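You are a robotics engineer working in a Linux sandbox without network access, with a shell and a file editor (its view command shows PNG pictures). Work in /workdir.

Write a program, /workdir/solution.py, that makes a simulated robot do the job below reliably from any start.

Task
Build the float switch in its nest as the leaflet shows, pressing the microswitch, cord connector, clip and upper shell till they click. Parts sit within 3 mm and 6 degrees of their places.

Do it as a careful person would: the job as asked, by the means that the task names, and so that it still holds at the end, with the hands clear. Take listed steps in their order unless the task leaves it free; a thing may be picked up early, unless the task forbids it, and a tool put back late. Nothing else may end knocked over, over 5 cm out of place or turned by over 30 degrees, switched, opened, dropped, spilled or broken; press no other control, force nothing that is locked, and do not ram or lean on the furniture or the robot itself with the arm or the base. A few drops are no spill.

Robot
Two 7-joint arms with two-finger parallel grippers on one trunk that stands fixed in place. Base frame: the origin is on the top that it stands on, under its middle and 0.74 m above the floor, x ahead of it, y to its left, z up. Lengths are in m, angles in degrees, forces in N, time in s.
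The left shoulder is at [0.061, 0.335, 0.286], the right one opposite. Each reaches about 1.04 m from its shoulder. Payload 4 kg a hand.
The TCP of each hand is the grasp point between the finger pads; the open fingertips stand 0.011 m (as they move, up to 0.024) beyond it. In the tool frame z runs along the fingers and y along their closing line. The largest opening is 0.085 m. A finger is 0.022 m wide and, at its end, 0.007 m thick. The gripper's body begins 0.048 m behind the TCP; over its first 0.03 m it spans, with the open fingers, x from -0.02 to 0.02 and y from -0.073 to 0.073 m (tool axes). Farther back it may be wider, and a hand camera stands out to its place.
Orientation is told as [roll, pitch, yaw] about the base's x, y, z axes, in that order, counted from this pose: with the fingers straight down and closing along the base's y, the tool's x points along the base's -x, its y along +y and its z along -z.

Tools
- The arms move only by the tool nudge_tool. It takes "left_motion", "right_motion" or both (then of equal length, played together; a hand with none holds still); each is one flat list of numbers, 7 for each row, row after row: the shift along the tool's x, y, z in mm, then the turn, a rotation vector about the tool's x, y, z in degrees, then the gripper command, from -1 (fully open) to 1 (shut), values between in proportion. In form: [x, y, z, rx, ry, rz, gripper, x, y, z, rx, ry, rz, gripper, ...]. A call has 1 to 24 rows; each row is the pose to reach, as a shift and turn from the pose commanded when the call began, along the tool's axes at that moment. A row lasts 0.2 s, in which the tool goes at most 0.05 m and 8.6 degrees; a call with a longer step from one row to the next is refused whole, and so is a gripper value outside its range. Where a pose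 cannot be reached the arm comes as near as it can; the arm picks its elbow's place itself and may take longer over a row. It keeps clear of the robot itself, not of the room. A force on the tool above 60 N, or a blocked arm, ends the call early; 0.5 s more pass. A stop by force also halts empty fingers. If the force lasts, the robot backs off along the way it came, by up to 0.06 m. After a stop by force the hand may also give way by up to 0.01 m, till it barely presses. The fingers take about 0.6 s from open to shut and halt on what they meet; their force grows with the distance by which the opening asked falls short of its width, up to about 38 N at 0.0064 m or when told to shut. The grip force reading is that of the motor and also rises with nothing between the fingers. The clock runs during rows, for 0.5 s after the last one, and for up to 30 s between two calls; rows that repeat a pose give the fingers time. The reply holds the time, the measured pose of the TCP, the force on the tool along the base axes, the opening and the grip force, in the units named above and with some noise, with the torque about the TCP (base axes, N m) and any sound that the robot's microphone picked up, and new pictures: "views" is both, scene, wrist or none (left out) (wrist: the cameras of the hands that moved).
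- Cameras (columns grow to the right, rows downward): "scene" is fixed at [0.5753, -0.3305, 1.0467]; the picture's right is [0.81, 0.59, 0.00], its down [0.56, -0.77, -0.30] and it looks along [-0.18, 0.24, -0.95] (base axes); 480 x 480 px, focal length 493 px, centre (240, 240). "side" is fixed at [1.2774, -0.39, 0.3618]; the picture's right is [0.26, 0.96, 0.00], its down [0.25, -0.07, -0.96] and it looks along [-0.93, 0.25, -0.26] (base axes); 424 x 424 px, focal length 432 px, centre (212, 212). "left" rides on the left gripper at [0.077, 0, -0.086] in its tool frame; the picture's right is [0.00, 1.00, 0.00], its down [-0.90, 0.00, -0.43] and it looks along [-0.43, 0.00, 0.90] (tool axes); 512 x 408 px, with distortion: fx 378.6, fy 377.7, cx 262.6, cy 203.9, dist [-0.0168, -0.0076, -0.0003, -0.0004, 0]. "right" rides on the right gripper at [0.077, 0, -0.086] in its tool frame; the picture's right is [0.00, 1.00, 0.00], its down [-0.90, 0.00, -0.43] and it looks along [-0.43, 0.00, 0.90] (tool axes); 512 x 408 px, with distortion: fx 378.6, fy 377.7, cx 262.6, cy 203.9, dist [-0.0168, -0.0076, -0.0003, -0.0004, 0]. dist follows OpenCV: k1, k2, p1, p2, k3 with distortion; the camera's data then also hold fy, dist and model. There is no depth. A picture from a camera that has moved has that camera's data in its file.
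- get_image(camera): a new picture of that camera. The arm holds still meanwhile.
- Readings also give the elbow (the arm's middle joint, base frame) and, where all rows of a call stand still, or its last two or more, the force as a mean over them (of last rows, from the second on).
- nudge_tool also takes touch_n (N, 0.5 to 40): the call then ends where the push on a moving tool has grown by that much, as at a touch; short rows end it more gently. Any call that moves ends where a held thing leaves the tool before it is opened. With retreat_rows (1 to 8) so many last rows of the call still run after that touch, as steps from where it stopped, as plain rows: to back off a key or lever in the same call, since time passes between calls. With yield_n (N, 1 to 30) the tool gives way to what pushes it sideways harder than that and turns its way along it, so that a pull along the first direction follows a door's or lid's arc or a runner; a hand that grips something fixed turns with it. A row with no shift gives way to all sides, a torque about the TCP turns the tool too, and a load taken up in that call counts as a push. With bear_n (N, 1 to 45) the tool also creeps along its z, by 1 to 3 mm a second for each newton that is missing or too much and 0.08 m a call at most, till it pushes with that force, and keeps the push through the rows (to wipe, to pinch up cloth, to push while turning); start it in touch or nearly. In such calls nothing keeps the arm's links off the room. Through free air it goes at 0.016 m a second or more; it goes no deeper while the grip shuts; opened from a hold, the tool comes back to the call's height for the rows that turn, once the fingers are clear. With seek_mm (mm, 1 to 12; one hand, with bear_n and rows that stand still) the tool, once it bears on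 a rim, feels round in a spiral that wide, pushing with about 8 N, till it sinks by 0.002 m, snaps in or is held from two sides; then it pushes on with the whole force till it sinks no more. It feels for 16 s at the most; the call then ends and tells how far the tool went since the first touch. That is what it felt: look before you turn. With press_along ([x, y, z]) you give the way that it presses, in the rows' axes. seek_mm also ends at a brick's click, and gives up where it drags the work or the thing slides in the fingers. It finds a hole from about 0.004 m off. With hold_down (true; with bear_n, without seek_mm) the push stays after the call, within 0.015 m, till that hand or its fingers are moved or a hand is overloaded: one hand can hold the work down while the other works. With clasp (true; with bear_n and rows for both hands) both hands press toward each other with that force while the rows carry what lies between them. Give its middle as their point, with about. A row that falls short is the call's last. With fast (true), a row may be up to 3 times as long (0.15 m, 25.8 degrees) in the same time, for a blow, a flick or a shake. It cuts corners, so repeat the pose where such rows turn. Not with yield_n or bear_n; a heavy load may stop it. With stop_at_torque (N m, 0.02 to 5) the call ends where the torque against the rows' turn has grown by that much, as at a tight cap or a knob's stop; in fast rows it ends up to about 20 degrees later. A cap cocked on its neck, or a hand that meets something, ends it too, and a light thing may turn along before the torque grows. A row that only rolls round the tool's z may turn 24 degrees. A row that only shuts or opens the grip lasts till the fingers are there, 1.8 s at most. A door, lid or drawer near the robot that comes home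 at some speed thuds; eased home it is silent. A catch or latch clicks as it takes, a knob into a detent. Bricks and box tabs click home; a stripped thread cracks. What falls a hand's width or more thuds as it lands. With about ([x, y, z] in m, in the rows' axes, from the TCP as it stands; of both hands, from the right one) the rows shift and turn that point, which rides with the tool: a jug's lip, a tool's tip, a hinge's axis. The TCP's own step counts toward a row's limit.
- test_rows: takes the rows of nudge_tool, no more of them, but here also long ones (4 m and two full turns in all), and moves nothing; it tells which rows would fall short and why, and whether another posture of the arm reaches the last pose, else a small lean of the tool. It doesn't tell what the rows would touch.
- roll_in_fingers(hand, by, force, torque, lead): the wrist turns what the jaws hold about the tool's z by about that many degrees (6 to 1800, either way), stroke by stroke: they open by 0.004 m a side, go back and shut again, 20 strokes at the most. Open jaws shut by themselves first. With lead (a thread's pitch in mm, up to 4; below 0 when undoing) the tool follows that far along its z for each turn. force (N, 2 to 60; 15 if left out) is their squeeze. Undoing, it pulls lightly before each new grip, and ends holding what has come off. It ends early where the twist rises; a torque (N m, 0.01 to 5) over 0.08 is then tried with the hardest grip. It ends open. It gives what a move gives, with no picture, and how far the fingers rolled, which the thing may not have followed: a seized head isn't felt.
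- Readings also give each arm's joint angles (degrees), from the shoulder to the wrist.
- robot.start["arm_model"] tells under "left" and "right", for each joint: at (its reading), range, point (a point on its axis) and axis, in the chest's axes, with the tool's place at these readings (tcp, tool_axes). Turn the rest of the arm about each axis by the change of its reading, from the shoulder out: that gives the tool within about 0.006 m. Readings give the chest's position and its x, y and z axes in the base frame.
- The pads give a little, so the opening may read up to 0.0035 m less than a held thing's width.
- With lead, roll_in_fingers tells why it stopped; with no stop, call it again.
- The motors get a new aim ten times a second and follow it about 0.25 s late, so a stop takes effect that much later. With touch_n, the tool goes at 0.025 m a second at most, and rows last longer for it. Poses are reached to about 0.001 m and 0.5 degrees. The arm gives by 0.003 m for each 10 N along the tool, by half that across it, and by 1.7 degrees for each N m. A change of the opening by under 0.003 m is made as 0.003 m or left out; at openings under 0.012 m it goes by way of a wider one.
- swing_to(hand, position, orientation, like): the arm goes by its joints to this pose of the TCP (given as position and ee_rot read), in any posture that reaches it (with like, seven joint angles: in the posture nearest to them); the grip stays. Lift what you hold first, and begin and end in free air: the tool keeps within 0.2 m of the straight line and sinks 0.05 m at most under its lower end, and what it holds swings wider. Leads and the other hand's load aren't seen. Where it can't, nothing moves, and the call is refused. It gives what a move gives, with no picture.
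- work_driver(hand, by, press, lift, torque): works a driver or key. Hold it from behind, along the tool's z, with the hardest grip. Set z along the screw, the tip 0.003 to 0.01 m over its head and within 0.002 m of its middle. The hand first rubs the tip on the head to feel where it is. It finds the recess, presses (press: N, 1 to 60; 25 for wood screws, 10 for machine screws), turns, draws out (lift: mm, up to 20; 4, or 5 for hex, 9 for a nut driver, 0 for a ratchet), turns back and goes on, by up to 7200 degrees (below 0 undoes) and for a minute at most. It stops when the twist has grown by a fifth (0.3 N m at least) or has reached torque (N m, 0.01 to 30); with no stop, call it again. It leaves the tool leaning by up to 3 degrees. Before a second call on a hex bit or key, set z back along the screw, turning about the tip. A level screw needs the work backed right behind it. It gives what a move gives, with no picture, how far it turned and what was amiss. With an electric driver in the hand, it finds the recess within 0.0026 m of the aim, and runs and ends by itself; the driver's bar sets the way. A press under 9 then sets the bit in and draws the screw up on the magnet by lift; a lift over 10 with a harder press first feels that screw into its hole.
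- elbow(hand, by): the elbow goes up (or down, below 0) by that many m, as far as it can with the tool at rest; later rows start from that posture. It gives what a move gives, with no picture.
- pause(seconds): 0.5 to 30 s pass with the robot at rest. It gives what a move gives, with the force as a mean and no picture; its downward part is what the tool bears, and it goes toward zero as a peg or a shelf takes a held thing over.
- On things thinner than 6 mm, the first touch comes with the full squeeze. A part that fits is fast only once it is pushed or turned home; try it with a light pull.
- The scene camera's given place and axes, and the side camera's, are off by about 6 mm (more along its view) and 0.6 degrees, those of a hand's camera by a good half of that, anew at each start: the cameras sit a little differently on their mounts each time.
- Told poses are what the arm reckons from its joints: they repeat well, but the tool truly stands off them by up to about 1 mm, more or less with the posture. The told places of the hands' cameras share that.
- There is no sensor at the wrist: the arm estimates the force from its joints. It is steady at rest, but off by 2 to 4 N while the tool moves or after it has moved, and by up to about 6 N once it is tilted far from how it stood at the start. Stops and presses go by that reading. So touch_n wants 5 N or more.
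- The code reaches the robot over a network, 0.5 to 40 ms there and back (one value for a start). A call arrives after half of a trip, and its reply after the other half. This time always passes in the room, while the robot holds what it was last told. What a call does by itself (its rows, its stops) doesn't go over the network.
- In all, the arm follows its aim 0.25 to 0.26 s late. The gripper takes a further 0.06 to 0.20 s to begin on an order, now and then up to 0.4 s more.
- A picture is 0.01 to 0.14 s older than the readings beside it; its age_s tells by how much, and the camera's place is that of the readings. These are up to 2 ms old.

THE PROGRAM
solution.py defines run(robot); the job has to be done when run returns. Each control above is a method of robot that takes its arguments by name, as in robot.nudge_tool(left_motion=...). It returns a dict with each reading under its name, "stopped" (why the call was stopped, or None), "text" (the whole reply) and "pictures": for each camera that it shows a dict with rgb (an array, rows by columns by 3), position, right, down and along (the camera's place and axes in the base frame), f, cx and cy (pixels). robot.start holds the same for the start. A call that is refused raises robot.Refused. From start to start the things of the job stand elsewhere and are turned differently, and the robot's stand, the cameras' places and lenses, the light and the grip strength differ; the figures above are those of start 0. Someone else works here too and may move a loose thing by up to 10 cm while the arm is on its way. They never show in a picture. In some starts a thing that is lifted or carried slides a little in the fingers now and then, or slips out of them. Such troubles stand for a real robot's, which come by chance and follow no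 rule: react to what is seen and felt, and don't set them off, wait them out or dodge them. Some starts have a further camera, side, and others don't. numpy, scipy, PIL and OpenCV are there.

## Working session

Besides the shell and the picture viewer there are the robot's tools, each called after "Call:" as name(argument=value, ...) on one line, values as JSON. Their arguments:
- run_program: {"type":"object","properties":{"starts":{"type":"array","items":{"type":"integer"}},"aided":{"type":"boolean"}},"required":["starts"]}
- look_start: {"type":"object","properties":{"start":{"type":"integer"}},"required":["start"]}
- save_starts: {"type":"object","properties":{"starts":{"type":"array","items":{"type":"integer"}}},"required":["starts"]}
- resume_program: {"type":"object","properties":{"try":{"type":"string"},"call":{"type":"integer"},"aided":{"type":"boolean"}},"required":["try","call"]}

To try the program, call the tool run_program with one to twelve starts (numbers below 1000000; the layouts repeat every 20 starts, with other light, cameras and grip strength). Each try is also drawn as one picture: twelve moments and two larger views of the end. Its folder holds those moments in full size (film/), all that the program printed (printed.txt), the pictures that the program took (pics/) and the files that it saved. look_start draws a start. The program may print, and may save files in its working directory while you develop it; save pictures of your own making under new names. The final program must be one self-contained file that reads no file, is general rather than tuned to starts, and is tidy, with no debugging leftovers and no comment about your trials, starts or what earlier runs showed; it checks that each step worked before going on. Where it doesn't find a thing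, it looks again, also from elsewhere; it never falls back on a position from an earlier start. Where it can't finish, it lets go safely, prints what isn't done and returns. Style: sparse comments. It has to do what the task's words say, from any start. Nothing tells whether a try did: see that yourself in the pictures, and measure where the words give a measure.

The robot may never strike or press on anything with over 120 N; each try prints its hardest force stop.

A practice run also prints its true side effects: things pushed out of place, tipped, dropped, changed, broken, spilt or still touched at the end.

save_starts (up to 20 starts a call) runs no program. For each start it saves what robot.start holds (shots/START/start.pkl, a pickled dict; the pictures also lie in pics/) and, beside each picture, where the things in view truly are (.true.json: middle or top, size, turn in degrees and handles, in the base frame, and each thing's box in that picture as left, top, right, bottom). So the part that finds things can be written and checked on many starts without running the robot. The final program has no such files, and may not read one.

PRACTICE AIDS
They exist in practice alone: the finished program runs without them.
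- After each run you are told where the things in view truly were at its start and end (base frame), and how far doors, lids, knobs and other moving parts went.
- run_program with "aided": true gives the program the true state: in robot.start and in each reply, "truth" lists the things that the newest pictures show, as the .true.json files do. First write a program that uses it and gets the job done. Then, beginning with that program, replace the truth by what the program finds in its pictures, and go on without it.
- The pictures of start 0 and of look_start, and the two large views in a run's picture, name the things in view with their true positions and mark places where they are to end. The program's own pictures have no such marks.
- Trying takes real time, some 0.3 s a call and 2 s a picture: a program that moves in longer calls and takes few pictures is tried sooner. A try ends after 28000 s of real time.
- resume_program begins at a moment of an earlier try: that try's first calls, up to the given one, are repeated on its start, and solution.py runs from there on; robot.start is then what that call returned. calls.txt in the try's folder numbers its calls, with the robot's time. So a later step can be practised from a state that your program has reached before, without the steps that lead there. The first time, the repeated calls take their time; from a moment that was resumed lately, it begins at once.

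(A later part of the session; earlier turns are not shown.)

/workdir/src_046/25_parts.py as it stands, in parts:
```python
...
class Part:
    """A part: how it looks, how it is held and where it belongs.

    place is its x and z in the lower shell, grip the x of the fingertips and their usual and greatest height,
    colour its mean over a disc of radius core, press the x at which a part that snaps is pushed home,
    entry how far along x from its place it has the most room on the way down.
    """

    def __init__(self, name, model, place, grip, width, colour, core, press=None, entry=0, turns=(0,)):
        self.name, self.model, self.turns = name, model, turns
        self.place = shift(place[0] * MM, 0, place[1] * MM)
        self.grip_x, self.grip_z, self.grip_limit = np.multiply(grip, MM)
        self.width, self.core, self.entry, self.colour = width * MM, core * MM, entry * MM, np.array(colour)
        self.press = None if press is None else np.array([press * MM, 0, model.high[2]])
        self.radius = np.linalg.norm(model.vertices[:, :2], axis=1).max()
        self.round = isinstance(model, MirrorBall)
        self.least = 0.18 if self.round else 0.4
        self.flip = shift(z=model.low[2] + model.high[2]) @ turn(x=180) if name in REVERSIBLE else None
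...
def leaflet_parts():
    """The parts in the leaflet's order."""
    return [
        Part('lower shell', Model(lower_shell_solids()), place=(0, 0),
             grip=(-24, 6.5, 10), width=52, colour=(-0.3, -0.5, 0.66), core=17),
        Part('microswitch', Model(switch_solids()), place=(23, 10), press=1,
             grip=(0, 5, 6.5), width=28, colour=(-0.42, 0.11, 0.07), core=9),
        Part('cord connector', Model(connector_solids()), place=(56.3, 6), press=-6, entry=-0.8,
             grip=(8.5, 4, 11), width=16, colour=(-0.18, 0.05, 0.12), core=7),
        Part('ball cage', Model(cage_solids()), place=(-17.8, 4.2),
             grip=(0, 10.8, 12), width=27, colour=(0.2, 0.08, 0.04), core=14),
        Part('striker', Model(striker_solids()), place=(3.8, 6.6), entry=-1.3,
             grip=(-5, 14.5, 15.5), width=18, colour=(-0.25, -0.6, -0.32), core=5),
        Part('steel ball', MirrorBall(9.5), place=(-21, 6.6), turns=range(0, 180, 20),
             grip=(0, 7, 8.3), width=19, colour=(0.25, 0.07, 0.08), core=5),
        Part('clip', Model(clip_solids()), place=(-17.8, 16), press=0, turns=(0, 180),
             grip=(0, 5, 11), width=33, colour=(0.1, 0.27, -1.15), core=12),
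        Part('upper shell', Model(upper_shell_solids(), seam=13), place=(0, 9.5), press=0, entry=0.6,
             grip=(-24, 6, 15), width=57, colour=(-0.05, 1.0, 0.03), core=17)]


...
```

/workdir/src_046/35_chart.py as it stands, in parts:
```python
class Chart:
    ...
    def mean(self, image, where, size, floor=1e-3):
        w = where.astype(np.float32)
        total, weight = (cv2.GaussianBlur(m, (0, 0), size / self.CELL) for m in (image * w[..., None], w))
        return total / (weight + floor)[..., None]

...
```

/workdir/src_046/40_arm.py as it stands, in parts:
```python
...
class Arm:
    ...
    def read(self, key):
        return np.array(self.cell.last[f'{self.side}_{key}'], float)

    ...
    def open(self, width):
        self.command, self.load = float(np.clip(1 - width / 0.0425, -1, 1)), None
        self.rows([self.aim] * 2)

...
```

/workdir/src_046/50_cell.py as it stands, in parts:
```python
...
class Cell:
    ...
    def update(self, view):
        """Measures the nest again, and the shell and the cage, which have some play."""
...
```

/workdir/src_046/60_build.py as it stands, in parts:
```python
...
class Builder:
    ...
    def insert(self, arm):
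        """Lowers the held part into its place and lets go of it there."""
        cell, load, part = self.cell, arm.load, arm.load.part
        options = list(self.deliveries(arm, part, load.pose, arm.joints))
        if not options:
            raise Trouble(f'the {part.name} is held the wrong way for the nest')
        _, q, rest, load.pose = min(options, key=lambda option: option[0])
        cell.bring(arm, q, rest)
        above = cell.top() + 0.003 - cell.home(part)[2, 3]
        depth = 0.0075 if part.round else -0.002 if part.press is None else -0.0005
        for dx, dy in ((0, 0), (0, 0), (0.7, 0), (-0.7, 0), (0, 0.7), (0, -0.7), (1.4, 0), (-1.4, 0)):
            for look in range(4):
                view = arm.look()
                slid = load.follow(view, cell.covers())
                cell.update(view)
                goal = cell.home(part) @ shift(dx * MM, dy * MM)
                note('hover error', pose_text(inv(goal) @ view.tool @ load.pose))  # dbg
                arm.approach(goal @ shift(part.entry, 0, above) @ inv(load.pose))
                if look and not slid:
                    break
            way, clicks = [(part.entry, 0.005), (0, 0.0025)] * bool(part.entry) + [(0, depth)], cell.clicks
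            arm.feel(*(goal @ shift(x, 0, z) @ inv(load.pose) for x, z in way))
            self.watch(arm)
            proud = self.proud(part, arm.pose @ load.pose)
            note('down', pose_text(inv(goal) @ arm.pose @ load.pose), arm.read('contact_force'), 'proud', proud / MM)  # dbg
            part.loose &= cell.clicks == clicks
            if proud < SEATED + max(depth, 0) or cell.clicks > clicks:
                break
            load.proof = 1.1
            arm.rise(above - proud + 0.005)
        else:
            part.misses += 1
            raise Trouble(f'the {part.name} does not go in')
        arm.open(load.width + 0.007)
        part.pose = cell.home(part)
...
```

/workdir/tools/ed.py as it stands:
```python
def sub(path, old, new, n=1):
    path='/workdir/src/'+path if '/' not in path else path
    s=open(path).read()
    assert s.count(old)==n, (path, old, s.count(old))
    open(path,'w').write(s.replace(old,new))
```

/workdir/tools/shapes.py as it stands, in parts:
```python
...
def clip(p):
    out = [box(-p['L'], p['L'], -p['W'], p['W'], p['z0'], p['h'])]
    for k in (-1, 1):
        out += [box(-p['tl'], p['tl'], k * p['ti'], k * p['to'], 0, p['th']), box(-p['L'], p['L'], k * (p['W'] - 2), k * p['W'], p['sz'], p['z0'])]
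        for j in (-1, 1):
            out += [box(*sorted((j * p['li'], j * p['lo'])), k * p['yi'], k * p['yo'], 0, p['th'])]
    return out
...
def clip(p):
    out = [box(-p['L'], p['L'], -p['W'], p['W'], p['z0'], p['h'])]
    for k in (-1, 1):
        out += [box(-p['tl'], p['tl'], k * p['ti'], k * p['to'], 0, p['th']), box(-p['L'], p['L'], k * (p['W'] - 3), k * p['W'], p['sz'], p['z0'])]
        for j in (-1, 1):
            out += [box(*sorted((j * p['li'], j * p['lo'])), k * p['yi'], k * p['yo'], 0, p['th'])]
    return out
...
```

```bash
cd /workdir && cat > solution.py <<'EOF'
import numpy as np
def run(robot):
    side = 'right' if robot.start['right_width'] < 0.04 else 'left'
    st = {}; rng = np.random.default_rng(2); p0 = np.array(robot.start[side + '_position'])
    def show():
        st.clear()
        st.update({x['name']: x for x in robot.get_image(camera=side).get('truth', []) or []})
        if 'striker' in st and 'lower shell' in st:
            return int(round((st['striker']['centre'][0] - st['ball cage']['centre'][0]) * 1000))
        return None
    at = np.zeros(3); grip = 1
    def go(pts, **k):
        nonlocal at
        for i in range(0, len(pts), 24):
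            r = robot.nudge_tool(**{side + '_motion': [float(x) for p in pts[i:i + 24] for x in (*(np.array(p) - at), 0, 0, 0, grip)]}, **k)
            at = np.array(pts[i:i + 24][-1], float)
        return r
    for n in range(160):
        mode, z, pace = [('A', 13.3, 1), ('B', 10.7, 1), ('C', 9.7, 1), ('S', 10.7, 0.25)][n % 4]
        dx, dy = np.clip(rng.normal(size=2) * 0.28, -0.6, 0.6)
        go([(dx, dy, 0)] * 2)
        a = show(); hz = st.get('cage clip', {}).get('foot_top_z')
        r = go([(dx, dy, k) for k in np.r_[1, 2, 3, 4, 5, 6, np.linspace(7, z, int((z - 7) / pace) + 2), z]])
        off = (np.array(r[side + '_position']) - p0) * 1000
        b = show()
        if -off[2] < 8.9 or r[side + '_contact_force'][2] > 8:
            go([(dx, dy, 4), (0, 0, 0), (0, 0, 0)])
            print(mode, '%.1f %.1f' % (dx, dy), 'RIM', np.round(off, 1).tolist(), r[side + '_contact_force'], a, b, flush=True)
            continue
        grip = 0.059
        go([at] * 2)
        c = show(); z1 = st.get('cage clip', {}).get('foot_top_z')
        go([(0, 0, 11.5)] * 2)
        grip = 1
        go([at] * 2)
        go([(0, 0, 8), (0, 0, 4), (0, 0, 0), (0, 0, 0)])
        print(mode, '%.1f %.1f' % (dx, dy), 'OK', np.round(off, 1).tolist(), r[side + '_contact_force'], a, b, c, hz, z1, 'snap' * ('snap' in r['text']), flush=True)
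EOF
```

```text
(no output)
```

Call:
resume_program(try="046_start134", call=239, aided=true)

```text
start 134: the program ran to its end; ended at 1441 s after 956 calls; force stops 0; side effects: fs clip is still touched; picture: runs/055_start134/film.png
truly, at the start (base frame, m): lower shell middle [0.333, -0.12, 0.009], turned 136.0 degrees; ball cage middle [0.175, -0.073, 0.008], turned -61.0 degrees; striker middle [0.651, 0.001, 0.01], turned 92.0 degrees; steel ball middle [0.726, -0.235, 0.01], turned -139.0 degrees; microswitch middle [0.539, -0.152, 0.005], turned -144.0 degrees; cord connector middle [0.526, -0.218, 0.008], turned 38.0 degrees; cage clip middle [0.375, 0.062, 0.008], turned 57.0 degrees; upper shell middle [0.754, -0.021, 0.014], turned 97.0 degrees; leaflet middle [0.472, 0.294, 0.133], turned -6.0 degrees
truly, at the end (base frame, m): lower shell middle [0.502, -0.05, 0.017], turned 0.0 degrees; ball cage middle [0.485, -0.051, 0.02], turned 0.0 degrees; striker middle [0.507, -0.051, 0.025], turned 0.0 degrees; microswitch middle [0.525, -0.05, 0.023], turned 0.0 degrees; cord connector middle [0.56, -0.05, 0.022], turned 0.0 degrees; cage clip middle [0.486, -0.05, 0.04], turned 0.0 degrees; upper shell middle [0.754, -0.021, 0.014], turned 97.0 degrees; leaflet middle [0.472, 0.294, 0.133], turned -6.0 degrees
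.1, -0.6, 6.5] 12 12
A 0.6 0.3 RIM [0.6, 0.6, -8.4] [-1.2, 0.6, 9.8] 12 12
B -0.1 0.2 RIM [-0.2, 0.6, -7.8] [0.4, -0.6, 6.1] 12 12
C -0.6 0.0 RIM [-0.3, 0.5, -7.2] [-1.1, 1.0, 5.8] 12 12
S -0.2 -0.4 RIM [2.0, 0.8, -3.7] [0.7, -1.2, 11.9] 12 12
A -0.4 0.1 RIM [1.8, 2.6, -4.6] [-2.5, 1.8, 13.2] 10 12
B 0.0 0.0 RIM [1.9, 0.9, -3.4] [-0.2, -1.8, 11.7] 10 12
C 0.2 -0.2 RIM [0.4, 1.2, -7.3] [-0.9, -2.4, 5.7] 12 12
S -0.3 -0.5 RIM [-0.2, 0.8, -8.1] [0.1, -0.9, 5.7] 12 12
A -0.1 0.2 RIM [0.0, 1.1, -8.5] [-0.2, -1.0, 11.0] 12 12
B -0.0 0.2 RIM [0.1, 0.5, -7.6] [-1.6, 1.3, 6.6] 12 12
C -0.3 -0.1 RIM [0.1, 0.8, -7.3] [-2.1, -0.5, 4.9] 12 12
S -0.2 -0.3 RIM [-0.3, 1.2, -8.1] [0.1, -1.8, 6.8] 12 12
A 0.5 0.2 RIM [0.2, 1.0, -7.3] [-3.0, -0.1, 10.7] 12 14
B -0.2 -0.2 RIM [-0.1, 1.1, -6.8] [-1.2, -1.2, 7.5] 15 18
C -0.0 -0.4 RIM [0.1, 1.1, -6.4] [-0.3, -1.2, 7.0] 18 21
S 0.1 -0.4 RIM [0.0, 1.2, -7.0] [-0.8, -0.7, 7.3] 21 22
A -0.1 -0.3 RIM [0.0, 1.2, -7.4] [-2.9, -1.0, 13.8] 22 22
B -0.1 -0.4 RIM [-0.1, 1.2, -7.0] [-1.7, 0.5, 7.3] 22 22
C -0.4 -0.3 RIM [-0.1, 0.8, -6.5] [-2.4, -0.3, 5.6] 22 22
S -0.2 -0.1 RIM [-0.1, 1.0, -7.1] [-1.8, -1.4, 9.3] 22 21
A 0.0 0.4 RIM [-0.3, 0.8, -7.3] [-2.2, 0.6, 12.9] 21 22
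B 0.2 -0.1 RIM [0.3, 0.9, -7.0] [-1.2, -3.5, 8.7] 23 22
C 0.2 -0.2 RIM [-0.2, 1.0, -6.6] [-0.3, 1.0, 5.7] 22 22
S 0.4 0.2 RIM [0.1, 0.7, -7.2] [-2.9, -0.7, 10.0] 23 22
A -0.4 0.2 RIM [0.0, 0.6, -7.3] [-3.3, -3.2, 10.8] 22 22
B 0.2 -0.6 RIM [0.2, 1.2, -6.9] [-2.9, -1.2, 6.7] 22 22
C -0.2 -0.1 RIM [0.0, 1.2, -6.6] [-0.6, 0.0, 6.8] 22 22
S -0.5 -0.3 RIM [0.0, 0.9, -7.1] [-0.4, -0.1, 9.9] 22 22
A -0.3 0.1 RIM [0.0, 1.1, -7.2] [-2.9, -2.2, 11.6] 22 22
B 0.1 0.6 RIM [0.1, -0.2, -6.9] [-1.7, -1.3, 8.2] 22 22
C -0.1 0.3 RIM [-0.2, 0.6, -6.4] [-1.2, 1.3, 5.3] 22 22
S 0.0 0.1 RIM [0.3, 1.2, -7.1] [-2.7, -0.7, 9.4] 22 22
A -0.3 -0.5 RIM [0.0, 1.2, -7.3] [-3.1, 0.0, 11.5] 22 22
B -0.2 0.2 RIM [0.0, 0.3, -7.1] [-0.1, -0.3, 9.2] 21 22
C 0.4 0.2 RIM [0.0, 0.6, -6.7] [-1.4, 0.2, 5.2] 22 22
S 0.1 -0.2 RIM [0.1, 1.0, -7.0] [-2.0, -3.5, 9.6] 22 22
A 0.4 0.4 RIM [0.1, 0.8, -7.5] [-2.3, -1.3, 11.3] 22 22
B -0.1 -0.0 RIM [0.1, 0.8, -6.8] [-1.5, -0.4, 8.0] 21 22
C -0.3 0.4 RIM [-0.3, 0.7, -6.6] [-0.8, 1.0, 5.7] 22 22
S 0.1 -0.0 RIM [0.0, 0.9, -7.2] [-3.0, 0.3, 7.5] 22 22
A 0.1 0.1 RIM [0.2, 1.0, -7.5] [-1.1, -1.5, 11.4] 22 22
B -0.1 -0.3 RIM [0.1, 0.9, -6.9] [-0.7, -0.9, 8.6] 22 22
C -0.4 -0.5 RIM [-0.1, 1.2, -6.3] [-2.1, -1.2, 5.6] 22 22
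S 0.1 0.6 RIM [0.1, 0.4, -7.0] [-0.3, -1.5, 7.8] 22 22
```

```bash
cd /workdir; head -120 runs/055*/printed.txt
```

```text
A 0.1 -0.1 OK [0.0, 0.0, -12.8] [0.2, -0.8, 3.8] 22 22 22 [0.038, 0.053] [0.025, 0.041] 
B -0.1 -0.6 RIM [0.1, 1.1, -6.4] [-1.7, 0.7, 9.0] 22 22
C 0.5 0.3 OK [0.1, 0.2, -9.1] [-1.0, 0.7, 1.6] 21 21 21 [0.036, 0.052] [0.025, 0.041] 
S -0.1 0.2 OK [-0.3, 0.1, -10.7] [-0.3, -0.3, -0.4] 21 21 21 [0.036, 0.052] [0.025, 0.041] 
A 0.1 -0.2 OK [0.4, 0.8, -12.0] [-3.0, -0.1, 3.6] 21 20 20 [0.037, 0.053] [0.025, 0.041] 
B 0.3 -0.1 RIM [0.8, 0.0, -6.9] [-1.9, 0.1, 8.5] 20 21
C -0.1 -0.2 OK [-0.6, 0.3, -10.0] [-0.3, -1.4, 0.2] 20 21 21 [0.037, 0.052] [0.025, 0.041] 
S 0.1 -0.0 OK [-0.4, 0.5, -11.0] [-0.7, -0.7, 0.5] 21 21 21 [0.036, 0.052] [0.025, 0.041] 
A 0.2 -0.2 OK [-0.1, 0.8, -11.9] [-1.5, -0.7, 4.3] 21 21 21 [0.037, 0.052] [0.025, 0.041] 
B 0.0 -0.2 OK [-0.3, 1.1, -10.4] [-0.7, 1.2, 0.9] 21 20 20 [0.036, 0.052] [0.025, 0.041] 
C 0.2 0.1 OK [-0.1, 0.2, -10.2] [0.7, -0.7, 1.0] 20 21 21 [0.036, 0.052] [0.025, 0.041] 
S 0.1 0.1 OK [-0.2, 0.1, -10.7] [-1.2, 1.0, 1.2] 21 21 21 [0.036, 0.052] [0.025, 0.041] 
A -0.3 0.2 OK [-0.2, 0.4, -11.9] [-0.7, 0.8, 5.3] 21 21 21 [0.037, 0.052] [0.025, 0.041] 
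B 0.6 -0.5 OK [0.2, 1.0, -9.6] [-0.9, 0.8, 2.7] 21 20 20 [0.037, 0.053] [0.025, 0.041] 
C -0.5 -0.4 OK [-0.7, 0.5, -10.0] [-0.9, 0.3, 1.3] 20 20 20 [0.037, 0.052] [0.025, 0.041] 
S 0.2 0.0 OK [-0.4, -0.4, -10.4] [-1.4, 0.2, 1.0] 20 20 20 [0.036, 0.052] [0.025, 0.041] 
A 0.3 0.2 OK [-0.3, 0.3, -11.8] [-2.9, -0.8, 4.6] 20 21 19 [0.037, 0.052] [0.025, 0.041] 
B 0.1 0.1 OK [-0.6, 0.0, -10.9] [-0.1, 0.7, -0.9] 19 19 19 [0.036, 0.052] [0.025, 0.041] 
C -0.0 0.2 OK [-0.7, 0.2, -9.8] [-0.7, 0.3, 1.8] 19 19 19 [0.037, 0.053] [0.025, 0.041] 
S -0.3 -0.1 OK [-1.0, 0.2, -10.8] [-1.4, 0.9, 2.9] 19 19 19 [0.037, 0.053] [0.025, 0.041] 
A 0.1 0.5 RIM [1.2, 1.4, -6.9] [-1.7, -0.7, 10.6] 19 20
B -0.2 -0.3 RIM [0.6, 0.9, -6.4] [0.1, -2.1, 5.1] 19 20
C -0.2 0.3 OK [-0.5, 0.2, -9.8] [-1.2, -1.1, 2.1] 20 20 20 [0.037, 0.052] [0.025, 0.041] 
S -0.1 0.4 OK [-0.6, 0.1, -10.4] [-0.8, -0.4, 1.6] 20 20 20 [0.036, 0.052] [0.025, 0.041] 
A -0.5 0.3 OK [-0.7, 0.2, -11.6] [-0.6, -0.6, 5.4] 20 20 20 [0.037, 0.052] [0.025, 0.041] 
B 0.3 -0.4 OK [0.2, 0.9, -10.7] [-1.7, -0.6, 1.4] 20 19 18 [0.037, 0.052] [0.025, 0.041] 
C 0.0 0.3 OK [-0.9, 0.2, -9.9] [-1.2, -1.1, 0.8] 18 18 19 [0.037, 0.052] [0.025, 0.041] 
S 0.0 0.3 OK [-0.2, 0.3, -11.1] [-1.9, 0.9, 0.9] 18 18 18 [0.036, 0.052] [0.025, 0.041] 
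A 0.6 0.1 OK [0.4, 1.0, -11.2] [-0.4, -3.4, 4.6] 18 19 19 [0.036, 0.052] [0.025, 0.041] 
B -0.1 -0.2 OK [-0.5, 0.1, -10.6] [-2.0, -0.9, -0.6] 19 19 19 [0.037, 0.052] [0.025, 0.041] 
C 0.2 -0.1 OK [-0.7, 0.2, -10.0] [-1.4, 0.2, 0.4] 19 19 19 [0.036, 0.052] [0.025, 0.041] 
S -0.1 -0.0 OK [-0.7, 0.1, -10.8] [-0.4, 1.5, 4.1] 19 19 19 [0.037, 0.052] [0.025, 0.041] 
A 0.2 -0.3 OK [0.1, 0.5, -11.9] [-1.0, -0.1, 3.3] 18 19 19 [0.037, 0.052] [0.025, 0.041] 
B -0.4 -0.6 RIM [0.0, 1.0, -6.7] [-1.2, -1.0, 9.5] 19 20
C 0.3 0.0 OK [-0.2, 0.3, -10.3] [0.3, 0.2, 0.9] 20 21 21 [0.037, 0.052] [0.025, 0.041] 
S 0.4 -0.0 OK [-0.2, 0.5, -11.0] [0.2, 2.0, 1.5] 21 21 21 [0.037, 0.052] [0.025, 0.041] 
A -0.2 0.1 OK [-0.1, 0.4, -11.0] [-1.5, -0.3, 5.5] 21 21 21 [0.036, 0.052] [0.025, 0.041] 
B -0.0 -0.4 OK [-0.2, 0.3, -10.6] [1.9, 1.2, 0.4] 21 21 21 [0.037, 0.052] [0.025, 0.041] 
C -0.2 0.5 RIM [-0.1, 0.5, -6.6] [-0.6, 0.9, 5.9] 21 21
S 0.1 0.1 OK [-0.6, 0.3, -11.1] [-2.7, 2.2, 0.7] 21 21 21 [0.037, 0.052] [0.025, 0.041] 
A -0.1 -0.2 OK [-0.1, 0.7, -11.0] [0.7, 0.6, 5.0] 21 21 21 [0.036, 0.052] [0.025, 0.041] 
B 0.2 -0.0 OK [-0.2, 0.3, -10.2] [-0.6, -0.6, 2.1] 21 21 21 [0.037, 0.052] [0.025, 0.041] 
C -0.2 -0.0 OK [-0.4, 0.1, -10.0] [-2.0, 1.0, 2.9] 21 21 21 [0.037, 0.052] [0.025, 0.041] 
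S -0.3 0.1 OK [-0.4, -0.1, -10.5] [-0.5, -1.1, 1.8] 21 21 21 [0.036, 0.052] [0.025, 0.041] 
A 0.3 -0.2 OK [0.2, 0.5, -11.8] [-2.1, -0.3, 4.0] 20 21 20 [0.037, 0.052] [0.025, 0.041] 
B 0.4 -0.2 RIM [1.4, 0.7, -6.5] [-1.2, -1.9, 8.5] 20 21
C 0.0 -0.2 RIM [-0.2, 0.6, -7.8] [-1.7, 1.4, 4.5] 20 19
S -0.1 0.0 RIM [-0.2, 0.6, -7.7] [-2.0, -3.6, 6.3] 19 18
A -0.1 -0.2 RIM [-0.4, 1.0, -7.6] [-3.8, -1.3, 9.5] 17 16
B -0.2 -0.2 RIM [-0.2, 1.1, -7.6] [-3.0, -1.5, 7.4] 15 14
C -0.4 -0.1 RIM [-0.6, 0.9, -7.4] [1.1, -0.3, 4.1] 15 14
S 0.1 0.3 RIM [-0.2, 0.3, -7.6] [-3.1, -1.3, 7.3] 14 11
A 0.2 0.6 RIM [-0.1, 0.2, -7.8] [-3.5, -1.5, 12.3] 10 10
B 0.1 -0.1 RIM [1.4, 0.7, -2.5] [-3.3, -2.0, 15.3] 9 10
C 0.5 -0.3 RIM [0.1, 0.8, -7.5] [-1.9, -0.7, 5.2] 10 11
S 0.3 -0.3 RIM [0.0, 1.2, -7.8] [-2.0, -0.4, 9.5] 11 10
A 0.1 -0.6 RIM [-0.2, 1.3, -8.0] [-3.9, -2.6, 12.5] 10 10
B 0.3 -0.0 RIM [-0.1, 0.6, -7.7] [-1.2, -1.5, 6.4] 10 11
C -0.3 0.5 RIM [-0.3, 0.1, -7.6] [-1.4, -1.1, 4.6] 10 10
S 0.2 0.0 RIM [2.0, 1.3, -2.7] [-2.5, -2.0, 13.9] 11 13
A -0.2 -0.0 RIM [-0.2, 0.7, -7.9] [-1.9, -2.9, 10.4] 12 10
B -0.0 0.2 RIM [-0.2, 0.8, -7.7] [-3.2, -0.4, 5.1] 10 11
C 0.2 -0.2 RIM [-0.3, 0.7, -7.6] [-1.4, -0.5, 4.2] 11 12
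S -0.2 -0.1 RIM [-0.5, 0.6, -7.5] [-0.9, 0.0, 6.7] 11 12
A -0.4 -0.2 RIM [-0.4, 0.9, -7.9] [0.2, -0.5, 9.0] 11 10
B -0.0 0.2 RIM [0.7, 0.1, -5.1] [-1.6, -1.6, 12.7] 11 11
C 0.4 -0.2 RIM [1.8, 0.9, -2.8] [-0.7, -3.9, 11.3] 10 12
S 0.2 -0.1 RIM [0.1, 0.8, -7.7] [-2.2, 1.4, 8.3] 12 8
A 0.6 -0.0 RIM [-0.2, 0.4, -7.7] [-4.8, -0.3, 11.3] 8 8
B 0.1 -0.3 RIM [-0.1, 0.6, -7.7] [-1.2, -1.7, 7.1] 8 8
C -0.2 0.1 RIM [-0.3, 0.7, -7.7] [-0.4, -0.2, 5.9] 8 7
S -0.1 0.1 RIM [1.6, 1.5, -2.7] [-1.0, -1.0, 12.2] 8 10
A -0.4 0.2 RIM [-0.4, 0.8, -7.8] [-0.9, -1.1, 15.7] 9 10
B -0.3 0.5 RIM [0.0, 0.6, -7.6] [1.0, 0.9, 7.8] 9 8
C -0.1 0.3 RIM [-0.2, 0.6, -7.5] [-1.6, -1.7, 4.4] 8 21
S -0.4 0.1 RIM [-0.6, 0.5, -7.5] [1.0, -0.5, 3.7] 22 21
A -0.2 -0.1 RIM [-0.1, 0.7, -7.9] [-2.6, 0.8, 10.0] 21 21
B 0.0 -0.1 RIM [0.0, 1.0, -7.7] [-2.4, -0.8, 7.7] 20 21
C 0.1 0.2 RIM [0.0, 0.1, -7.7] [-2.8, 0.6, 4.2] 22 21
S 0.2 -0.0 RIM [0.0, 0.6, -7.7] [-2.5, -0.7, 8.4] 20 19
A -0.4 -0.2 RIM [-0.3, 0.8, -7.9] [-2.4, -4.0, 15.9] 18 17
B -0.1 -0.6 RIM [1.6, 1.7, -2.4] [-2.3, -2.3, 15.2] 17 19
C 0.2 -0.1 RIM [-0.2, 0.8, -7.6] [-1.6, 1.0, 3.9] 19 18
S -0.1 0.3 RIM [-0.1, 0.2, -7.8] [-3.1, -0.5, 5.4] 17 16
A 0.2 0.1 RIM [0.0, 0.3, -7.9] [-3.8, -1.0, 10.1] 15 15
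B -0.3 0.1 RIM [-0.2, 0.4, -7.6] [-1.1, 0.3, 7.8] 14 14
C 0.1 -0.2 RIM [1.7, 1.0, -2.5] [-3.0, -0.8, 13.0] 15 16
S 0.3 0.1 RIM [0.0, 0.4, -7.6] [-3.1, -1.0, 7.2] 15 14
A -0.6 0.0 RIM [-0.4, 0.7, -7.6] [-1.9, 1.5, 9.5] 14 9
B -0.4 0.3 RIM [0.7, 1.1, -5.8] [-1.7, 1.0, 9.6] 8 9
C 0.2 -0.3 RIM [0.0, 0.6, -7.1] [-1.8, -0.4, 6.2] 12 12
S -0.2 0.0 RIM [-0.3, 0.6, -7.6] [-2.0, 0.2, 7.3] 12 12
A -0.1 0.4 RIM [-0.3, 0.7, -7.8] [-0.9, -3.0, 11.8] 12 12
B 0.2 -0.1 RIM [1.4, 1.0, -2.4] [-2.9, -3.2, 12.9] 12 13
C 0.2 -0.6 RIM [0.7, 1.2, -6.9] [-1.1, -1.0, 7.5] 12 12
S 0.1 0.2 RIM [-0.3, 0.8, -7.6] [-0.7, -1.4, 8.1] 11 12
A -0.1 -0.2 RIM [0.0, 1.1, -7.7] [-2.4, -2.1, 9.6] 12 12
B 0.2 0.5 RIM [1.7, 2.1, -3.0] [-1.8, 1.0, 12.1] 12 12
C 0.1 -0.3 RIM [1.5, 1.2, -2.4] [-0.1, -2.1, 13.2] 12 12
S 0.4 -0.5 RIM [2.1, 1.4, -2.3] [-1.6, -2.1, 14.0] 11 12
A 0.1 -0.2 RIM [0.1, 0.5, -7.8] [-2.8, -4.3, 10.1] 11 12
B 0.3 -0.2 RIM [-0.1, 1.2, -7.8] [-0.6, -0.7, 6.0] 12 12
C 0.4 0.1 RIM [1.7, 2.4, -3.1] [-3.1, 1.2, 12.2] 12 12
S -0.5 -0.6 RIM [1.3, 1.9, -2.4] [-1.3, -2.4, 13.7] 12 12
A -0.1 0.4 RIM [-0.1, 0.3, -7.5] [-1.8, -2.9, 11.2] 11 11
B 0.0 0.0 RIM [1.9, 0.7, -2.4] [-2.3, -2.4, 15.2] 12 13
C -0.1 0.2 RIM [0.2, 0.6, -7.1] [0.1, -1.8, 6.2] 12 12
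S 0.1 0.1 RIM [-0.1, 0.6, -7.8] [-2.2, -1.7, 7.6] 12 12
A -0.3 0.3 RIM [-0.5, 0.7, -7.6] [-2.3, 0.4, 10.2] 13 12
B 0.4 -0.4 RIM [1.9, 1.3, -2.6] [-1.5, -2.7, 13.3] 12 13
C 0.6 0.2 RIM [1.8, 0.5, -7.0] [-1.8, -0.7, 7.0] 12 12
S -0.1 -0.5 RIM [2.3, 0.9, -2.8] [-3.1, -1.7, 13.6] 12 13
A 0.2 0.2 RIM [1.4, 0.6, -7.5] [-0.6, -2.3, 12.7] 11 12
B -0.2 -0.5 RIM [-0.1, 0.9, -7.4] [-1.5, -1.4, 8.6] 11 12
C 0.3 -0.2 RIM [0.9, 0.6, -7.1] [-0.6, -0.9, 6.2] 12 12
S -0.1 0.6 RIM [-0.1, 0.2, -7.7] [0.1, -0.6, 6.5] 12 12
A 0.6 0.3 RIM [0.6, 0.6, -8.4] [-1.2, 0.6, 9.8] 12 12
B -0.1 0.2 RIM [-0.2, 0.6, -7.8] [0.4, -0.6, 6.1] 12 12
C -0.6 0.0 RIM [-0.3, 0.5, -7.2] [-1.1, 1.0, 5.8] 12 12
S -0.2 -0.4 RIM [2.0, 0.8, -3.7] [0.7, -1.2, 11.9] 12 12
```

```bash
cd /workdir && cat tools/replay.py; (time python3 tools/t_strk2.py 036 037 038 039 040 041 043 046) > view/strk_all.txt 2>&1; cat view/strk_all.txt | cut -c1-250
```

```text
# replays a run's log through the run's own solution.py, offline; hook(ns) may patch it
import sys,pickle,glob,os,time
class Diverged(Exception): pass
def replay(run,hook=None,src=None):
    d=glob.glob('/workdir/runs/%s*'%run)[0]
    start,log=pickle.load(open(d+'/log.pkl','rb'))
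    ns={}; code=src or open(d+'/solution.py').read()
    exec(compile(code,'sol','exec'),ns)
    ns['note']=lambda *a:None; ns['trace']=lambda *a:None
    ns.setdefault('pose_text',lambda T:''); ns.setdefault('truth_text',lambda *a:''); ns.setdefault('truth_world',lambda *a:''); ns['VERBOSE']=False
    class R:
        class Refused(Exception): pass
        def __init__(s): s.start=start; s.log=[]
        def __getattr__(s,k):
            def f(**a):
                if len(s.log)>=len(log) or log[len(s.log)][0]!=k: raise Diverged(len(s.log))
                s.log.append(log[len(s.log)]); return s.log[-1][2]
            return f
    if hook: hook(ns)
    r=R()
    try: ns['Builder'](r).run()
    except Diverged as e: print('diverged at',e,'of',len(log))
    return ns
Still running in the background as job /tmp/bash_jobs.1000/e9ac4f29599d (pid 15437).
```

```bash
cd /workdir && for d in runs/03[6-9]* runs/04[01346]*; do n=$(awk '/===== clip/{f=1} /===== upper/{f=0} f' $d/notes.txt | grep -c "^ *down"); [ "$n" -gt 1 ] && echo "$d clip landings $n"; done; echo; for d in runs/03[6-9]* runs/04[01346]*; do n=$(awk '/===== upper/{f=1} f' $d/notes.txt | grep -c "^ *down"); [ "$n" -gt 1 ] && echo "$d upper landings $n"; done; cat view/strk_all.txt | cut -c1-230
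```

```text
runs/036_start45 clip landings 2
runs/039_start82 clip landings 2
runs/039_start86 clip landings 2
runs/040_start101 clip landings 2
runs/043_start108 clip landings 2

runs/036_start55 upper landings 2
runs/037_start58 upper landings 2
runs/037_start62 upper landings 9
runs/038_start71 upper landings 2
runs/038_start77 upper landings 4
runs/038_start78 upper landings 2
runs/040_start105 upper landings 5
runs/040_start95 upper landings 2
runs/040_start97 upper landings 2
runs/041_start106 upper landings 2
runs/041_start112 upper landings 2
runs/041_start113 upper landings 2
runs/043_start122 upper landings 2
runs/046_start126 upper landings 2
runs/046_start134 upper landings 2
runs/046_start137 upper landings 2
036_start33 5f 0.8/0.1(6)  5L 0.8/0.1(4)  5L 0.9/0.3(7)  6f 0.7/0.3(6)  6L -0.1/0.5(7)  6L 0.3/0.4(5)  7f 0.4/0.4(5)  7f -1.1/0.4(4)
036_start40 5f 0.5/-0.2(7)  5L 0.6/-0.2(8)  6f 0.7/-0.2(8)  6L -0.2/-0.1(7)  6L 0.1/-0.2(5)  7f 0.3/-0.2(5)  7f -0.0/-0.2(4)
036_start45 5f 0.1/0.2(8)  5L 0.6/0.3(8)  6f 0.6/0.4(8)  6L -0.1/0.4(8)  6L 0.2/0.4(5)  6L -0.2/0.4(6)  6L -0.2/0.4(6)  7f -0.2/0.4(6)  7f -1.1/0.4(6)
036_start46 5f 0.6/0.3(8)  5L 0.7/0.3(4)  5L 0.7/0.4(7)  6f 0.6/0.4(8)
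036_start48 5f 0.6/0.0(7)  5L -0.2/0.2(8)  5L -0.2/0.1(7)  6f -0.3/0.1(8)  6L -0.4/0.2(7)  6L 0.2/0.2(5)  7f 0.5/0.2(7)  7f -0.5/0.2(5)
036_start49 5f -0.1/0.1(6)  5L 0.2/0.2(4)  5L 0.2/0.2(9)  6f 0.3/0.1(8)
036_start50 5f 0.5/-0.1(8)  5L 0.6/-0.1(7)  6f 0.6/-0.2(8)  6L -0.6/0.1(6)  6L 0.0/0.1(4)  7f 0.4/0.1(5)  7f -0.2/0.1(4)
036_start51 5f 0.1/0.1(8)  5L -0.1/0.2(8)  5L -0.3/0.2(8)  6f -0.4/0.2(8)  6L -0.4/0.3(7)  6L -0.1/0.2(6)  7f 0.1/0.2(6)  7f -0.3/0.2(6)
036_start52 5f -0.1/-0.7(8)  5L 0.1/-0.7(5)  5L 0.1/-0.6(8)  6f -0.1/-0.6(7)
```

```bash
cd /workdir && python3 - <<'EOF'
import glob,re,collections,numpy as np
D=collections.defaultdict(list); B=collections.defaultdict(list)
for d in sorted(glob.glob('runs/03[6-9]*')+glob.glob('runs/04[01346]*')):
    cur=None; pend=None
    for l in open(d+'/notes.txt'):
        if l.startswith('====='): cur=' '.join(l.split()[1:-2])
        if l.startswith('down'):
            v=[float(x) for x in re.findall(r'-?\d+\.?\d*',l)]
            D[cur].append(v)
        if l.startswith('built '+str(cur)):
            v=[float(x) for x in re.findall(r'-?\d+\.?\d*',l)]
            B[cur].append(v[:7])
np.set_printoptions(precision=2,suppress=True,linewidth=200)
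for k,v in D.items():
    v=np.array(v); ok=v[:,-1]<(11 if 'steel' in k else 3.5)
    print(k,len(v),'ok',ok.sum(),'mean',v[ok].mean(0),'sd',v[ok].std(0)); print('    bad proud',np.sort(v[~ok,-1])); print('    ok proud pct',np.percentile(v[ok,-1],[0,10,50,90,100]),' rest z',np.percentile(np.array(B[k])[:,2],[0,10,50,90,100]))
EOF
cat view/strk_all.txt | wc -l
```

```text
lower shell 97 ok 97 mean [ 0.12 -0.05  0.16  0.01 -0.01 -0.01 -0.68  0.13  3.87  0.25] sd [0.23 0.25 0.27 0.11 0.09 0.13 1.22 1.4  1.91 0.28]
    bad proud []
    ok proud pct [-1.11 -0.04  0.27  0.59  0.8 ]  rest z [-2.6   0.4   0.6   0.82  1.1 ]
microswitch 109 ok 96 mean [ 0.15 -0.01  1.09 -0.01 -0.   -0.01 -0.21  0.2   3.42  1.12] sd [0.28 0.34 0.56 0.11 0.13 0.15 1.22 1.07 1.67 0.55]
    bad proud [4.2  4.39 4.47 4.49 4.56 4.67 6.65 6.74 6.82 6.9  6.92 7.02 7.11]
    ok proud pct [-0.91  0.56  1.05  1.84  2.51]  rest z [-0.3   0.4   1.1   1.73  2.2 ]
cord connector 113 ok 94 mean [ 0.26  0.11  1.52  0.01  0.06 -0.01 -0.32 -0.26  3.62  1.55] sd [0.3  0.26 0.5  0.12 0.12 0.15 1.13 1.16 1.72 0.5 ]
    bad proud [ 3.78  4.03  5.22  5.22  5.36  5.36  5.38  5.38  5.51  8.67  9.25  9.36 10.25 10.43 10.62 10.79 10.82 12.15 13.53]
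    ok proud pct [-0.05  0.96  1.58  2.13  2.66]  rest z [-0.3  0.6  1.2  1.5  1.8]
ball cage 94 ok 94 mean [ 0.23  0.02  0.1   0.02 -0.03  0.01 -0.24  0.19  3.55  0.15] sd [0.29 0.36 0.26 0.1  0.12 0.15 1.3  1.24 1.87 0.26]
    bad proud []
    ok proud pct [-0.48 -0.18  0.16  0.46  0.75]  rest z [0.2 0.3 0.6 0.8 1.5]
striker 99 ok 94 mean [ 0.07 -0.05  0.11 -0.01 -0.01  0.03 -0.63  0.51  3.69  0.13] sd [0.29 0.26 0.57 0.11 0.13 0.14 1.18 1.18 1.81 0.58]
    bad proud [11.42 11.52 11.75 11.95 12.17]
    ok proud pct [-1.51 -0.45  0.06  0.75  1.71]  rest z [0.  0.2 0.5 0.8 1. ]
steel ball 91 ok 91 mean [-0.02 -0.02  7.42 -0.02  0.01 -0.    0.02 -0.04  0.19  7.45] sd [0.39 0.3  0.52 0.1  0.12 0.15 0.91 1.2  1.22 0.52]
    bad proud []
    ok proud pct [5.02 7.07 7.48 7.85 8.71]  rest z [-0.6 -0.1  0.2  0.5  0.7]
clip 98 ok 93 mean [ 0.24 -0.05  1.01  0.01 -0.05  0.   -0.14  0.07  3.02  1.07] sd [0.3  0.32 0.32 0.1  0.12 0.16 1.14 0.97 1.46 0.32]
    bad proud [5.96 6.11 6.64 6.68 6.78]
    ok proud pct [0.3  0.69 1.02 1.46 2.19]  rest z [0.3 1.  1.4 1.7 2.4]
upper shell 121 ok 92 mean [ 0.4   0.14  1.99  0.02 -0.15  0.   -0.34  0.06  4.26  2.15] sd [0.28 0.3  0.31 0.1  0.14 0.14 1.09 1.03 1.74 0.32]
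    bad proud [ 5.15  5.24  5.3   5.81  8.56  8.6   8.74  8.8   8.81  8.9   9.    9.17  9.27  9.33  9.44  9.5  12.24 12.52 12.71 16.85 17.95 18.02 18.16 18.17 18.27 18.27 18.32 18.57 21.19]
    ok proud pct [1.42 1.71 2.13 2.59 2.85]  rest z [-0.2   0.43  1.7   2.1   2.3 ]
22
```

```bash
cd /workdir && sleep 570; wc -l view/strk_all.txt
```

```text
41 view/strk_all.txt
```

```bash
cd /workdir && cat view/strk_all.txt | sed -E 's/ 5f.* 6f/ 6f/' | cut -c1-200
```

```text
036_start33 6f 0.7/0.3(6)  6L -0.1/0.5(7)  6L 0.3/0.4(5)  7f 0.4/0.4(5)  7f -1.1/0.4(4)
036_start40 6f 0.7/-0.2(8)  6L -0.2/-0.1(7)  6L 0.1/-0.2(5)  7f 0.3/-0.2(5)  7f -0.0/-0.2(4)
036_start45 6f 0.6/0.4(8)  6L -0.1/0.4(8)  6L 0.2/0.4(5)  6L -0.2/0.4(6)  6L -0.2/0.4(6)  7f -0.2/0.4(6)  7f -1.1/0.4(6)
036_start46 6f 0.6/0.4(8)
036_start48 6f -0.3/0.1(8)  6L -0.4/0.2(7)  6L 0.2/0.2(5)  7f 0.5/0.2(7)  7f -0.5/0.2(5)
036_start49 6f 0.3/0.1(8)
036_start50 6f 0.6/-0.2(8)  6L -0.6/0.1(6)  6L 0.0/0.1(4)  7f 0.4/0.1(5)  7f -0.2/0.1(4)
036_start51 6f -0.4/0.2(8)  6L -0.4/0.3(7)  6L -0.1/0.2(6)  7f 0.1/0.2(6)  7f -0.3/0.2(6)
036_start52 6f -0.1/-0.6(7)
036_start53 6f 0.1/0.3(9)  6L -0.8/0.4(7)  6L -0.3/0.4(6)  7f -0.3/0.4(5)  7f -1.1/0.4(5)
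036_start54 6f -0.4/-0.0(6)  6L -0.1/0.0(6)  6L 0.4/0.0(5)  7f 0.8/0.0(6)  7f 0.3/0.0(5)
036_start55 5f 0.1/0.3(7)
037_start57 
037_start58 6f 0.3/0.3(6)
037_start59 6f 0.0/-0.0(8)  6L -0.1/0.0(8)  6L 0.2/-0.0(6)  7f 0.8/-0.0(6)
037_start60 6f 0.4/-0.3(7)  6L -0.5/-0.1(7)  6L -0.0/-0.3(5)  7f 0.2/-0.3(7)
037_start61 6f 0.1/0.3(6)  6L -0.7/0.4(7)  6L 0.1/0.5(4)  7f 0.1/0.5(4)
037_start62 6f -0.5/0.4(6)  6L -0.6/0.5(6)  6L 0.2/0.5(3)  7f -0.4/0.5(4)
037_start63 6f -0.5/0.2(7)  6L -0.6/0.4(6)  6L 0.1/0.4(4)  7f -0.3/0.4(5)
037_start64 6f -0.0/0.3(8)  6L -0.7/0.3(7)  6L -0.2/0.3(6)  7f -0.4/0.3(6)
037_start65 6f -0.1/0.4(8)  6L 0.0/0.3(8)  6L 0.4/0.3(6)  7f 0.3/0.3(6)
037_start66 6f -0.4/0.4(7)  6L -0.5/0.4(6)  6L 0.7/0.4(4)  7f 0.4/0.4(3)
037_start67 6f 0.2/-0.0(6)  6L -0.8/0.2(6)  6L -0.2/0.2(5)  6L -0.2/0.2(4)  7f -0.4/0.2(5)
037_start68 6f 0.5/0.2(7)  6L -0.3/0.5(6)  6L -1.2/0.5(5)  7f -1.3/0.5(5)
038_start62 6f -0.5/0.4(6)  6L -0.3/0.5(7)  6L 0.3/0.5(5)  7f -0.2/0.5(3)
038_start67 6f -0.1/0.2(6)  6L -1.1/0.4(6)  6L -0.8/0.5(5)  7f -0.9/0.5(4)
038_start69 6f 0.2/-0.1(8)
038_start70 5f 0.4/-0.1(8)  5L 0.5/-0.1(4)  6L -0.7/-0.2(8)  6L -0.1/-0.3(6)  7f -0.2/-0.3(6)
038_start71 6f 0.2/-0.4(7)  6L -0.6/-0.3(7)  6L -0.4/-0.3(5)  7f -0.6/-0.3(7)
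038_start72 6f 0.6/-0.1(7)
038_start73 6f 0.6/0.4(7)  6L -0.3/0.6(7)  6L -0.0/0.5(3)  7f 0.4/0.5(4)
038_start74 6f -0.3/0.2(8)  6L -0.4/0.3(7)  6L 0.0/0.3(6)  7f 0.1/0.3(6)
038_start75 
038_start77 6f -0.6/-0.3(6)
038_start78 6f -0.8/-0.1(8)  6L -0.9/-0.1(7)  6L -0.4/-0.2(6)  7f -0.3/-0.2(6)
038_start79 6f -0.2/0.2(6)  6L -0.2/0.2(6)  6L 0.2/0.2(5)  7f -0.8/0.2(5)
039_start80 6f 0.4/0.1(8)  6L -0.6/0.2(7)  6L 0.5/0.2(5)  7f 0.0/0.2(5)
039_start81 6f -0.6/0.4(8)  6L -0.6/0.4(7)  6L -0.2/0.4(6)  7f -0.8/0.4(6)
039_start82 6f -0.2/0.2(7)  6L -0.4/0.3(7)  6L 0.0/0.3(5)  6L -0.0/0.5(6)  6L 0.1/0.5(6)  7f 0.2/0.5(5)
039_start83 6f -2.3/-0.4(8)  6L -2.2/-0.3(7)  6L -1.9/-0.4(6)  7f 1.0/-0.4(6)
039_start84 6f 0.6/0.3(8)
039_start85 
039_start86 6f 0.0/0.5(7)  6L 0.3/0.5(7)  6L 0.3/0.4(6)  6L 0.1/0.4(6)  6L 0.0/0.4(6)  7f 0.2/0.4(6)
039_start87 6f 0.1/0.2(8)
039_start88 6f -0.6/0.4(7)
```

```bash
cd /workdir && python3 - <<'EOF'
exec(open('tools/ed.py').read())
sub('src/25_parts.py', '''    entry how far along x from its place it has the most room on the way down.
    """

    def __init__(self, name, model, place, grip, width, colour, core, press=None, entry=0, turns=(0,)):
        self.name, self.model, self.turns = name, model, turns''', '''    entry how far along x from its place it has the most room on the way down, release how far over its place
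    it is let go: the clip just before it bears, since a held clip that drags on the cage shakes the striker back.
    """

    def __init__(self, name, model, place, grip, width, colour, core, press=None, entry=0, release=-0.5, turns=(0,)):
        self.name, self.model, self.turns, self.release = name, model, turns, release * MM''')
sub('src/25_parts.py', "place=(0, 0),\n", "place=(0, 0), release=-2,\n")
sub('src/25_parts.py', "place=(-17.8, 4.2),\n", "place=(-17.8, 4.2), release=-2,\n")
sub('src/25_parts.py', "place=(3.8, 6.6), entry=-1.3,\n", "place=(3.8, 6.6), entry=-1.3, release=-2,\n")
sub('src/25_parts.py', "place=(-21, 6.6), turns=", "place=(-21, 6.6), release=7.5, turns=")
sub('src/25_parts.py', "press=0, turns=(0, 180),", "press=0, release=1.5, turns=(0, 180),")
sub('src/60_build.py', "        depth = 0.0075 if part.round else -0.002 if part.press is None else -0.0005\n", "")
sub('src/60_build.py', "[(0, depth)], cell.clicks", "[(0, part.release)], cell.clicks")
sub('src/60_build.py', "SEATED + max(depth, 0) or", "SEATED + max(part.release, 0) or")
EOF
awk 'length>120 && !/# dbg/' src/*.py; grep -n "depth" src/60_build.py; python3 tools/build.py; cp -r src src_056; wc -l view/strk_all.txt
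```

```text
291:            for depth in np.arange(0.01, 0.05, 0.003):
294:                arm.play([shift(*depth * way) @ tool], 0.003)
295:                note('push', depth, arm.read('contact_force'), pose_text(inv(tool) @ arm.pose))  # dbg
1978 lines
45 view/strk_all.txt
```

```bash
cd /workdir; wc -l view/strk_all.txt; ps aux | grep t_strk | head; tail -n +44 view/strk_all.txt | cut -c1-200
```

```text
57 view/strk_all.txt
agent    17143  0.0  0.0   4320  2640 ?        S    09:45   0:00 grep t_strk
039_start87 5f -0.0/0.1(7)  5L -0.0/0.1(5)  5L 0.2/0.1(8)  6f 0.1/0.2(8)
039_start88 5f 0.6/0.2(6)  5L -0.3/0.4(7)  5L -0.4/0.3(7)  6f -0.6/0.4(7)
039_start89 5f -0.1/0.4(7)  5L 0.6/0.4(6)  5L 0.7/0.4(8)  6f 0.7/0.3(7)  6L -0.3/0.5(7)  6L 0.1/0.4(5)  7f 0.1/0.4(5)
039_start90 5f -0.1/-0.3(7)  5L 0.4/-0.3(5)  5L 0.1/-0.3(7)  6f 0.1/-0.3(8)  6L -1.0/-0.2(7)  6L -0.3/-0.2(5)  7f -0.1/-0.2(7)
039_start91 5f 0.3/0.1(6)  5L 0.3/0.1(5)  5L 0.9/0.2(6)  6f 0.2/0.2(7)
040_start100 5f 0.3/0.3(6)  5L 0.5/0.3(5)  5L 0.8/0.4(7)  6f 0.5/0.3(8)  6L -0.6/0.5(7)  6L -0.1/0.4(5)  7f 0.6/0.4(5)
040_start101 5f -0.4/0.3(8)  5L 0.2/0.4(6)  5L -0.0/0.5(7)  6f 0.1/0.4(8)  6L -0.7/0.4(8)  6L -1.1/0.3(6)  6L -0.0/0.4(7)  6L -0.0/0.4(6)  7f -0.8/0.4(6)
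040_start102 5f 0.1/0.4(8)  5L 0.2/0.3(8)  5L 0.0/0.3(8)  6f 0.1/0.4(8)  6L -0.1/0.3(8)  6L 0.2/0.4(6)  7f 1.2/0.4(5)
040_start105 5f 0.1/0.3(7)  5L 0.1/0.3(7)  5L -0.1/0.3(7)  6f -0.2/0.3(7)  6L 0.0/0.0(7)  6L 0.6/0.0(5)  7f 0.6/0.0(5)
040_start85 5f -0.0/0.5(8)  5L 0.1/0.4(7)  5L 0.0/0.4(7)  5L 0.1/0.4(7)  6f -0.1/0.4(7)  6L -0.1/0.4(7)  6L 0.5/0.4(6)  7f -0.8/0.4(5)
040_start92 5f 0.4/0.2(7)  5L 0.6/0.3(5)  5L 0.9/0.2(7)  6f 0.5/0.1(8)
040_start93 5f 0.1/0.2(7)  5L 0.2/0.2(6)  5L 0.4/0.2(7)  6f 0.2/0.1(8)  6L -0.6/0.3(8)  6L -0.2/0.2(5)  7f -0.2/0.2(5)
040_start94 5f 0.1/0.3(8)  5L 0.8/-0.0(5)  5L 0.9/0.3(5)  6f 0.8/0.3(6)  6L -0.3/0.3(7)  6L 0.1/0.4(6)  7f 0.4/0.4(5)
040_start95 
```

```bash
kill -- -$(cat /tmp/bash_jobs.1000/e9ac4f29599d/pid); cd /workdir; cat tools/rep.py
```

```text
import sys,glob,re
# rep.py first last : one block per run with the unusual lines
a=int(sys.argv[1]); b=int(sys.argv[2]) if len(sys.argv)>2 else a
for d in sorted(glob.glob('/workdir/runs/*')):
    n=int(d.split('/')[-1].split('_')[0])
    if not a<=n<=b: continue
    try: L=open(d+'/notes.txt').read().splitlines()+[l for l in open(d+'/printed.txt').read().splitlines() if not l.startswith(('TROUBLE','ALL','END'))]
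    except Exception: continue
    if '>>>>> LIVE' in L: L=L[L.index('>>>>> LIVE'):]
    snaps=sum('heard: snap' in l for l in L)
    print('##',d.split('/')[-1],'DONE' if any('ALL DONE' in l for l in L) else 'NOT DONE','snaps',snaps,[l for l in L if l.startswith('END')][-1:] )
    part=''; last=''; k=0
    for l in L:
        if re.search(r'\] (hardest press.*|stops so far: \d+)$',l) and 'stopped' not in l: continue
        if l.startswith('====='): part=l[6:].rsplit(' ',2)[0]
        odd=l.startswith(('TROUBLE','SLID','Traceback','set down','NOTE','astray ','   rivals')) or 'Error' in l or (l.startswith('   [') and 'as much as was asked' not in l and 'heard: snap' not in l)
        m=re.search(r'proud (\S+)',l)
        if m and float(m[1])>(8.6 if 'ball' in part and 'steel' in part else 2.3): odd=True
        if l.startswith('grasp') and not l.startswith('grasp (0, 0) True'): odd=True
        if 'astray took' in l: odd=False
        if odd and k<int(sys.argv[3]) if len(sys.argv)>3 else odd and k<25: print('   ',part,':',l.strip()[:170]); k+=1
```

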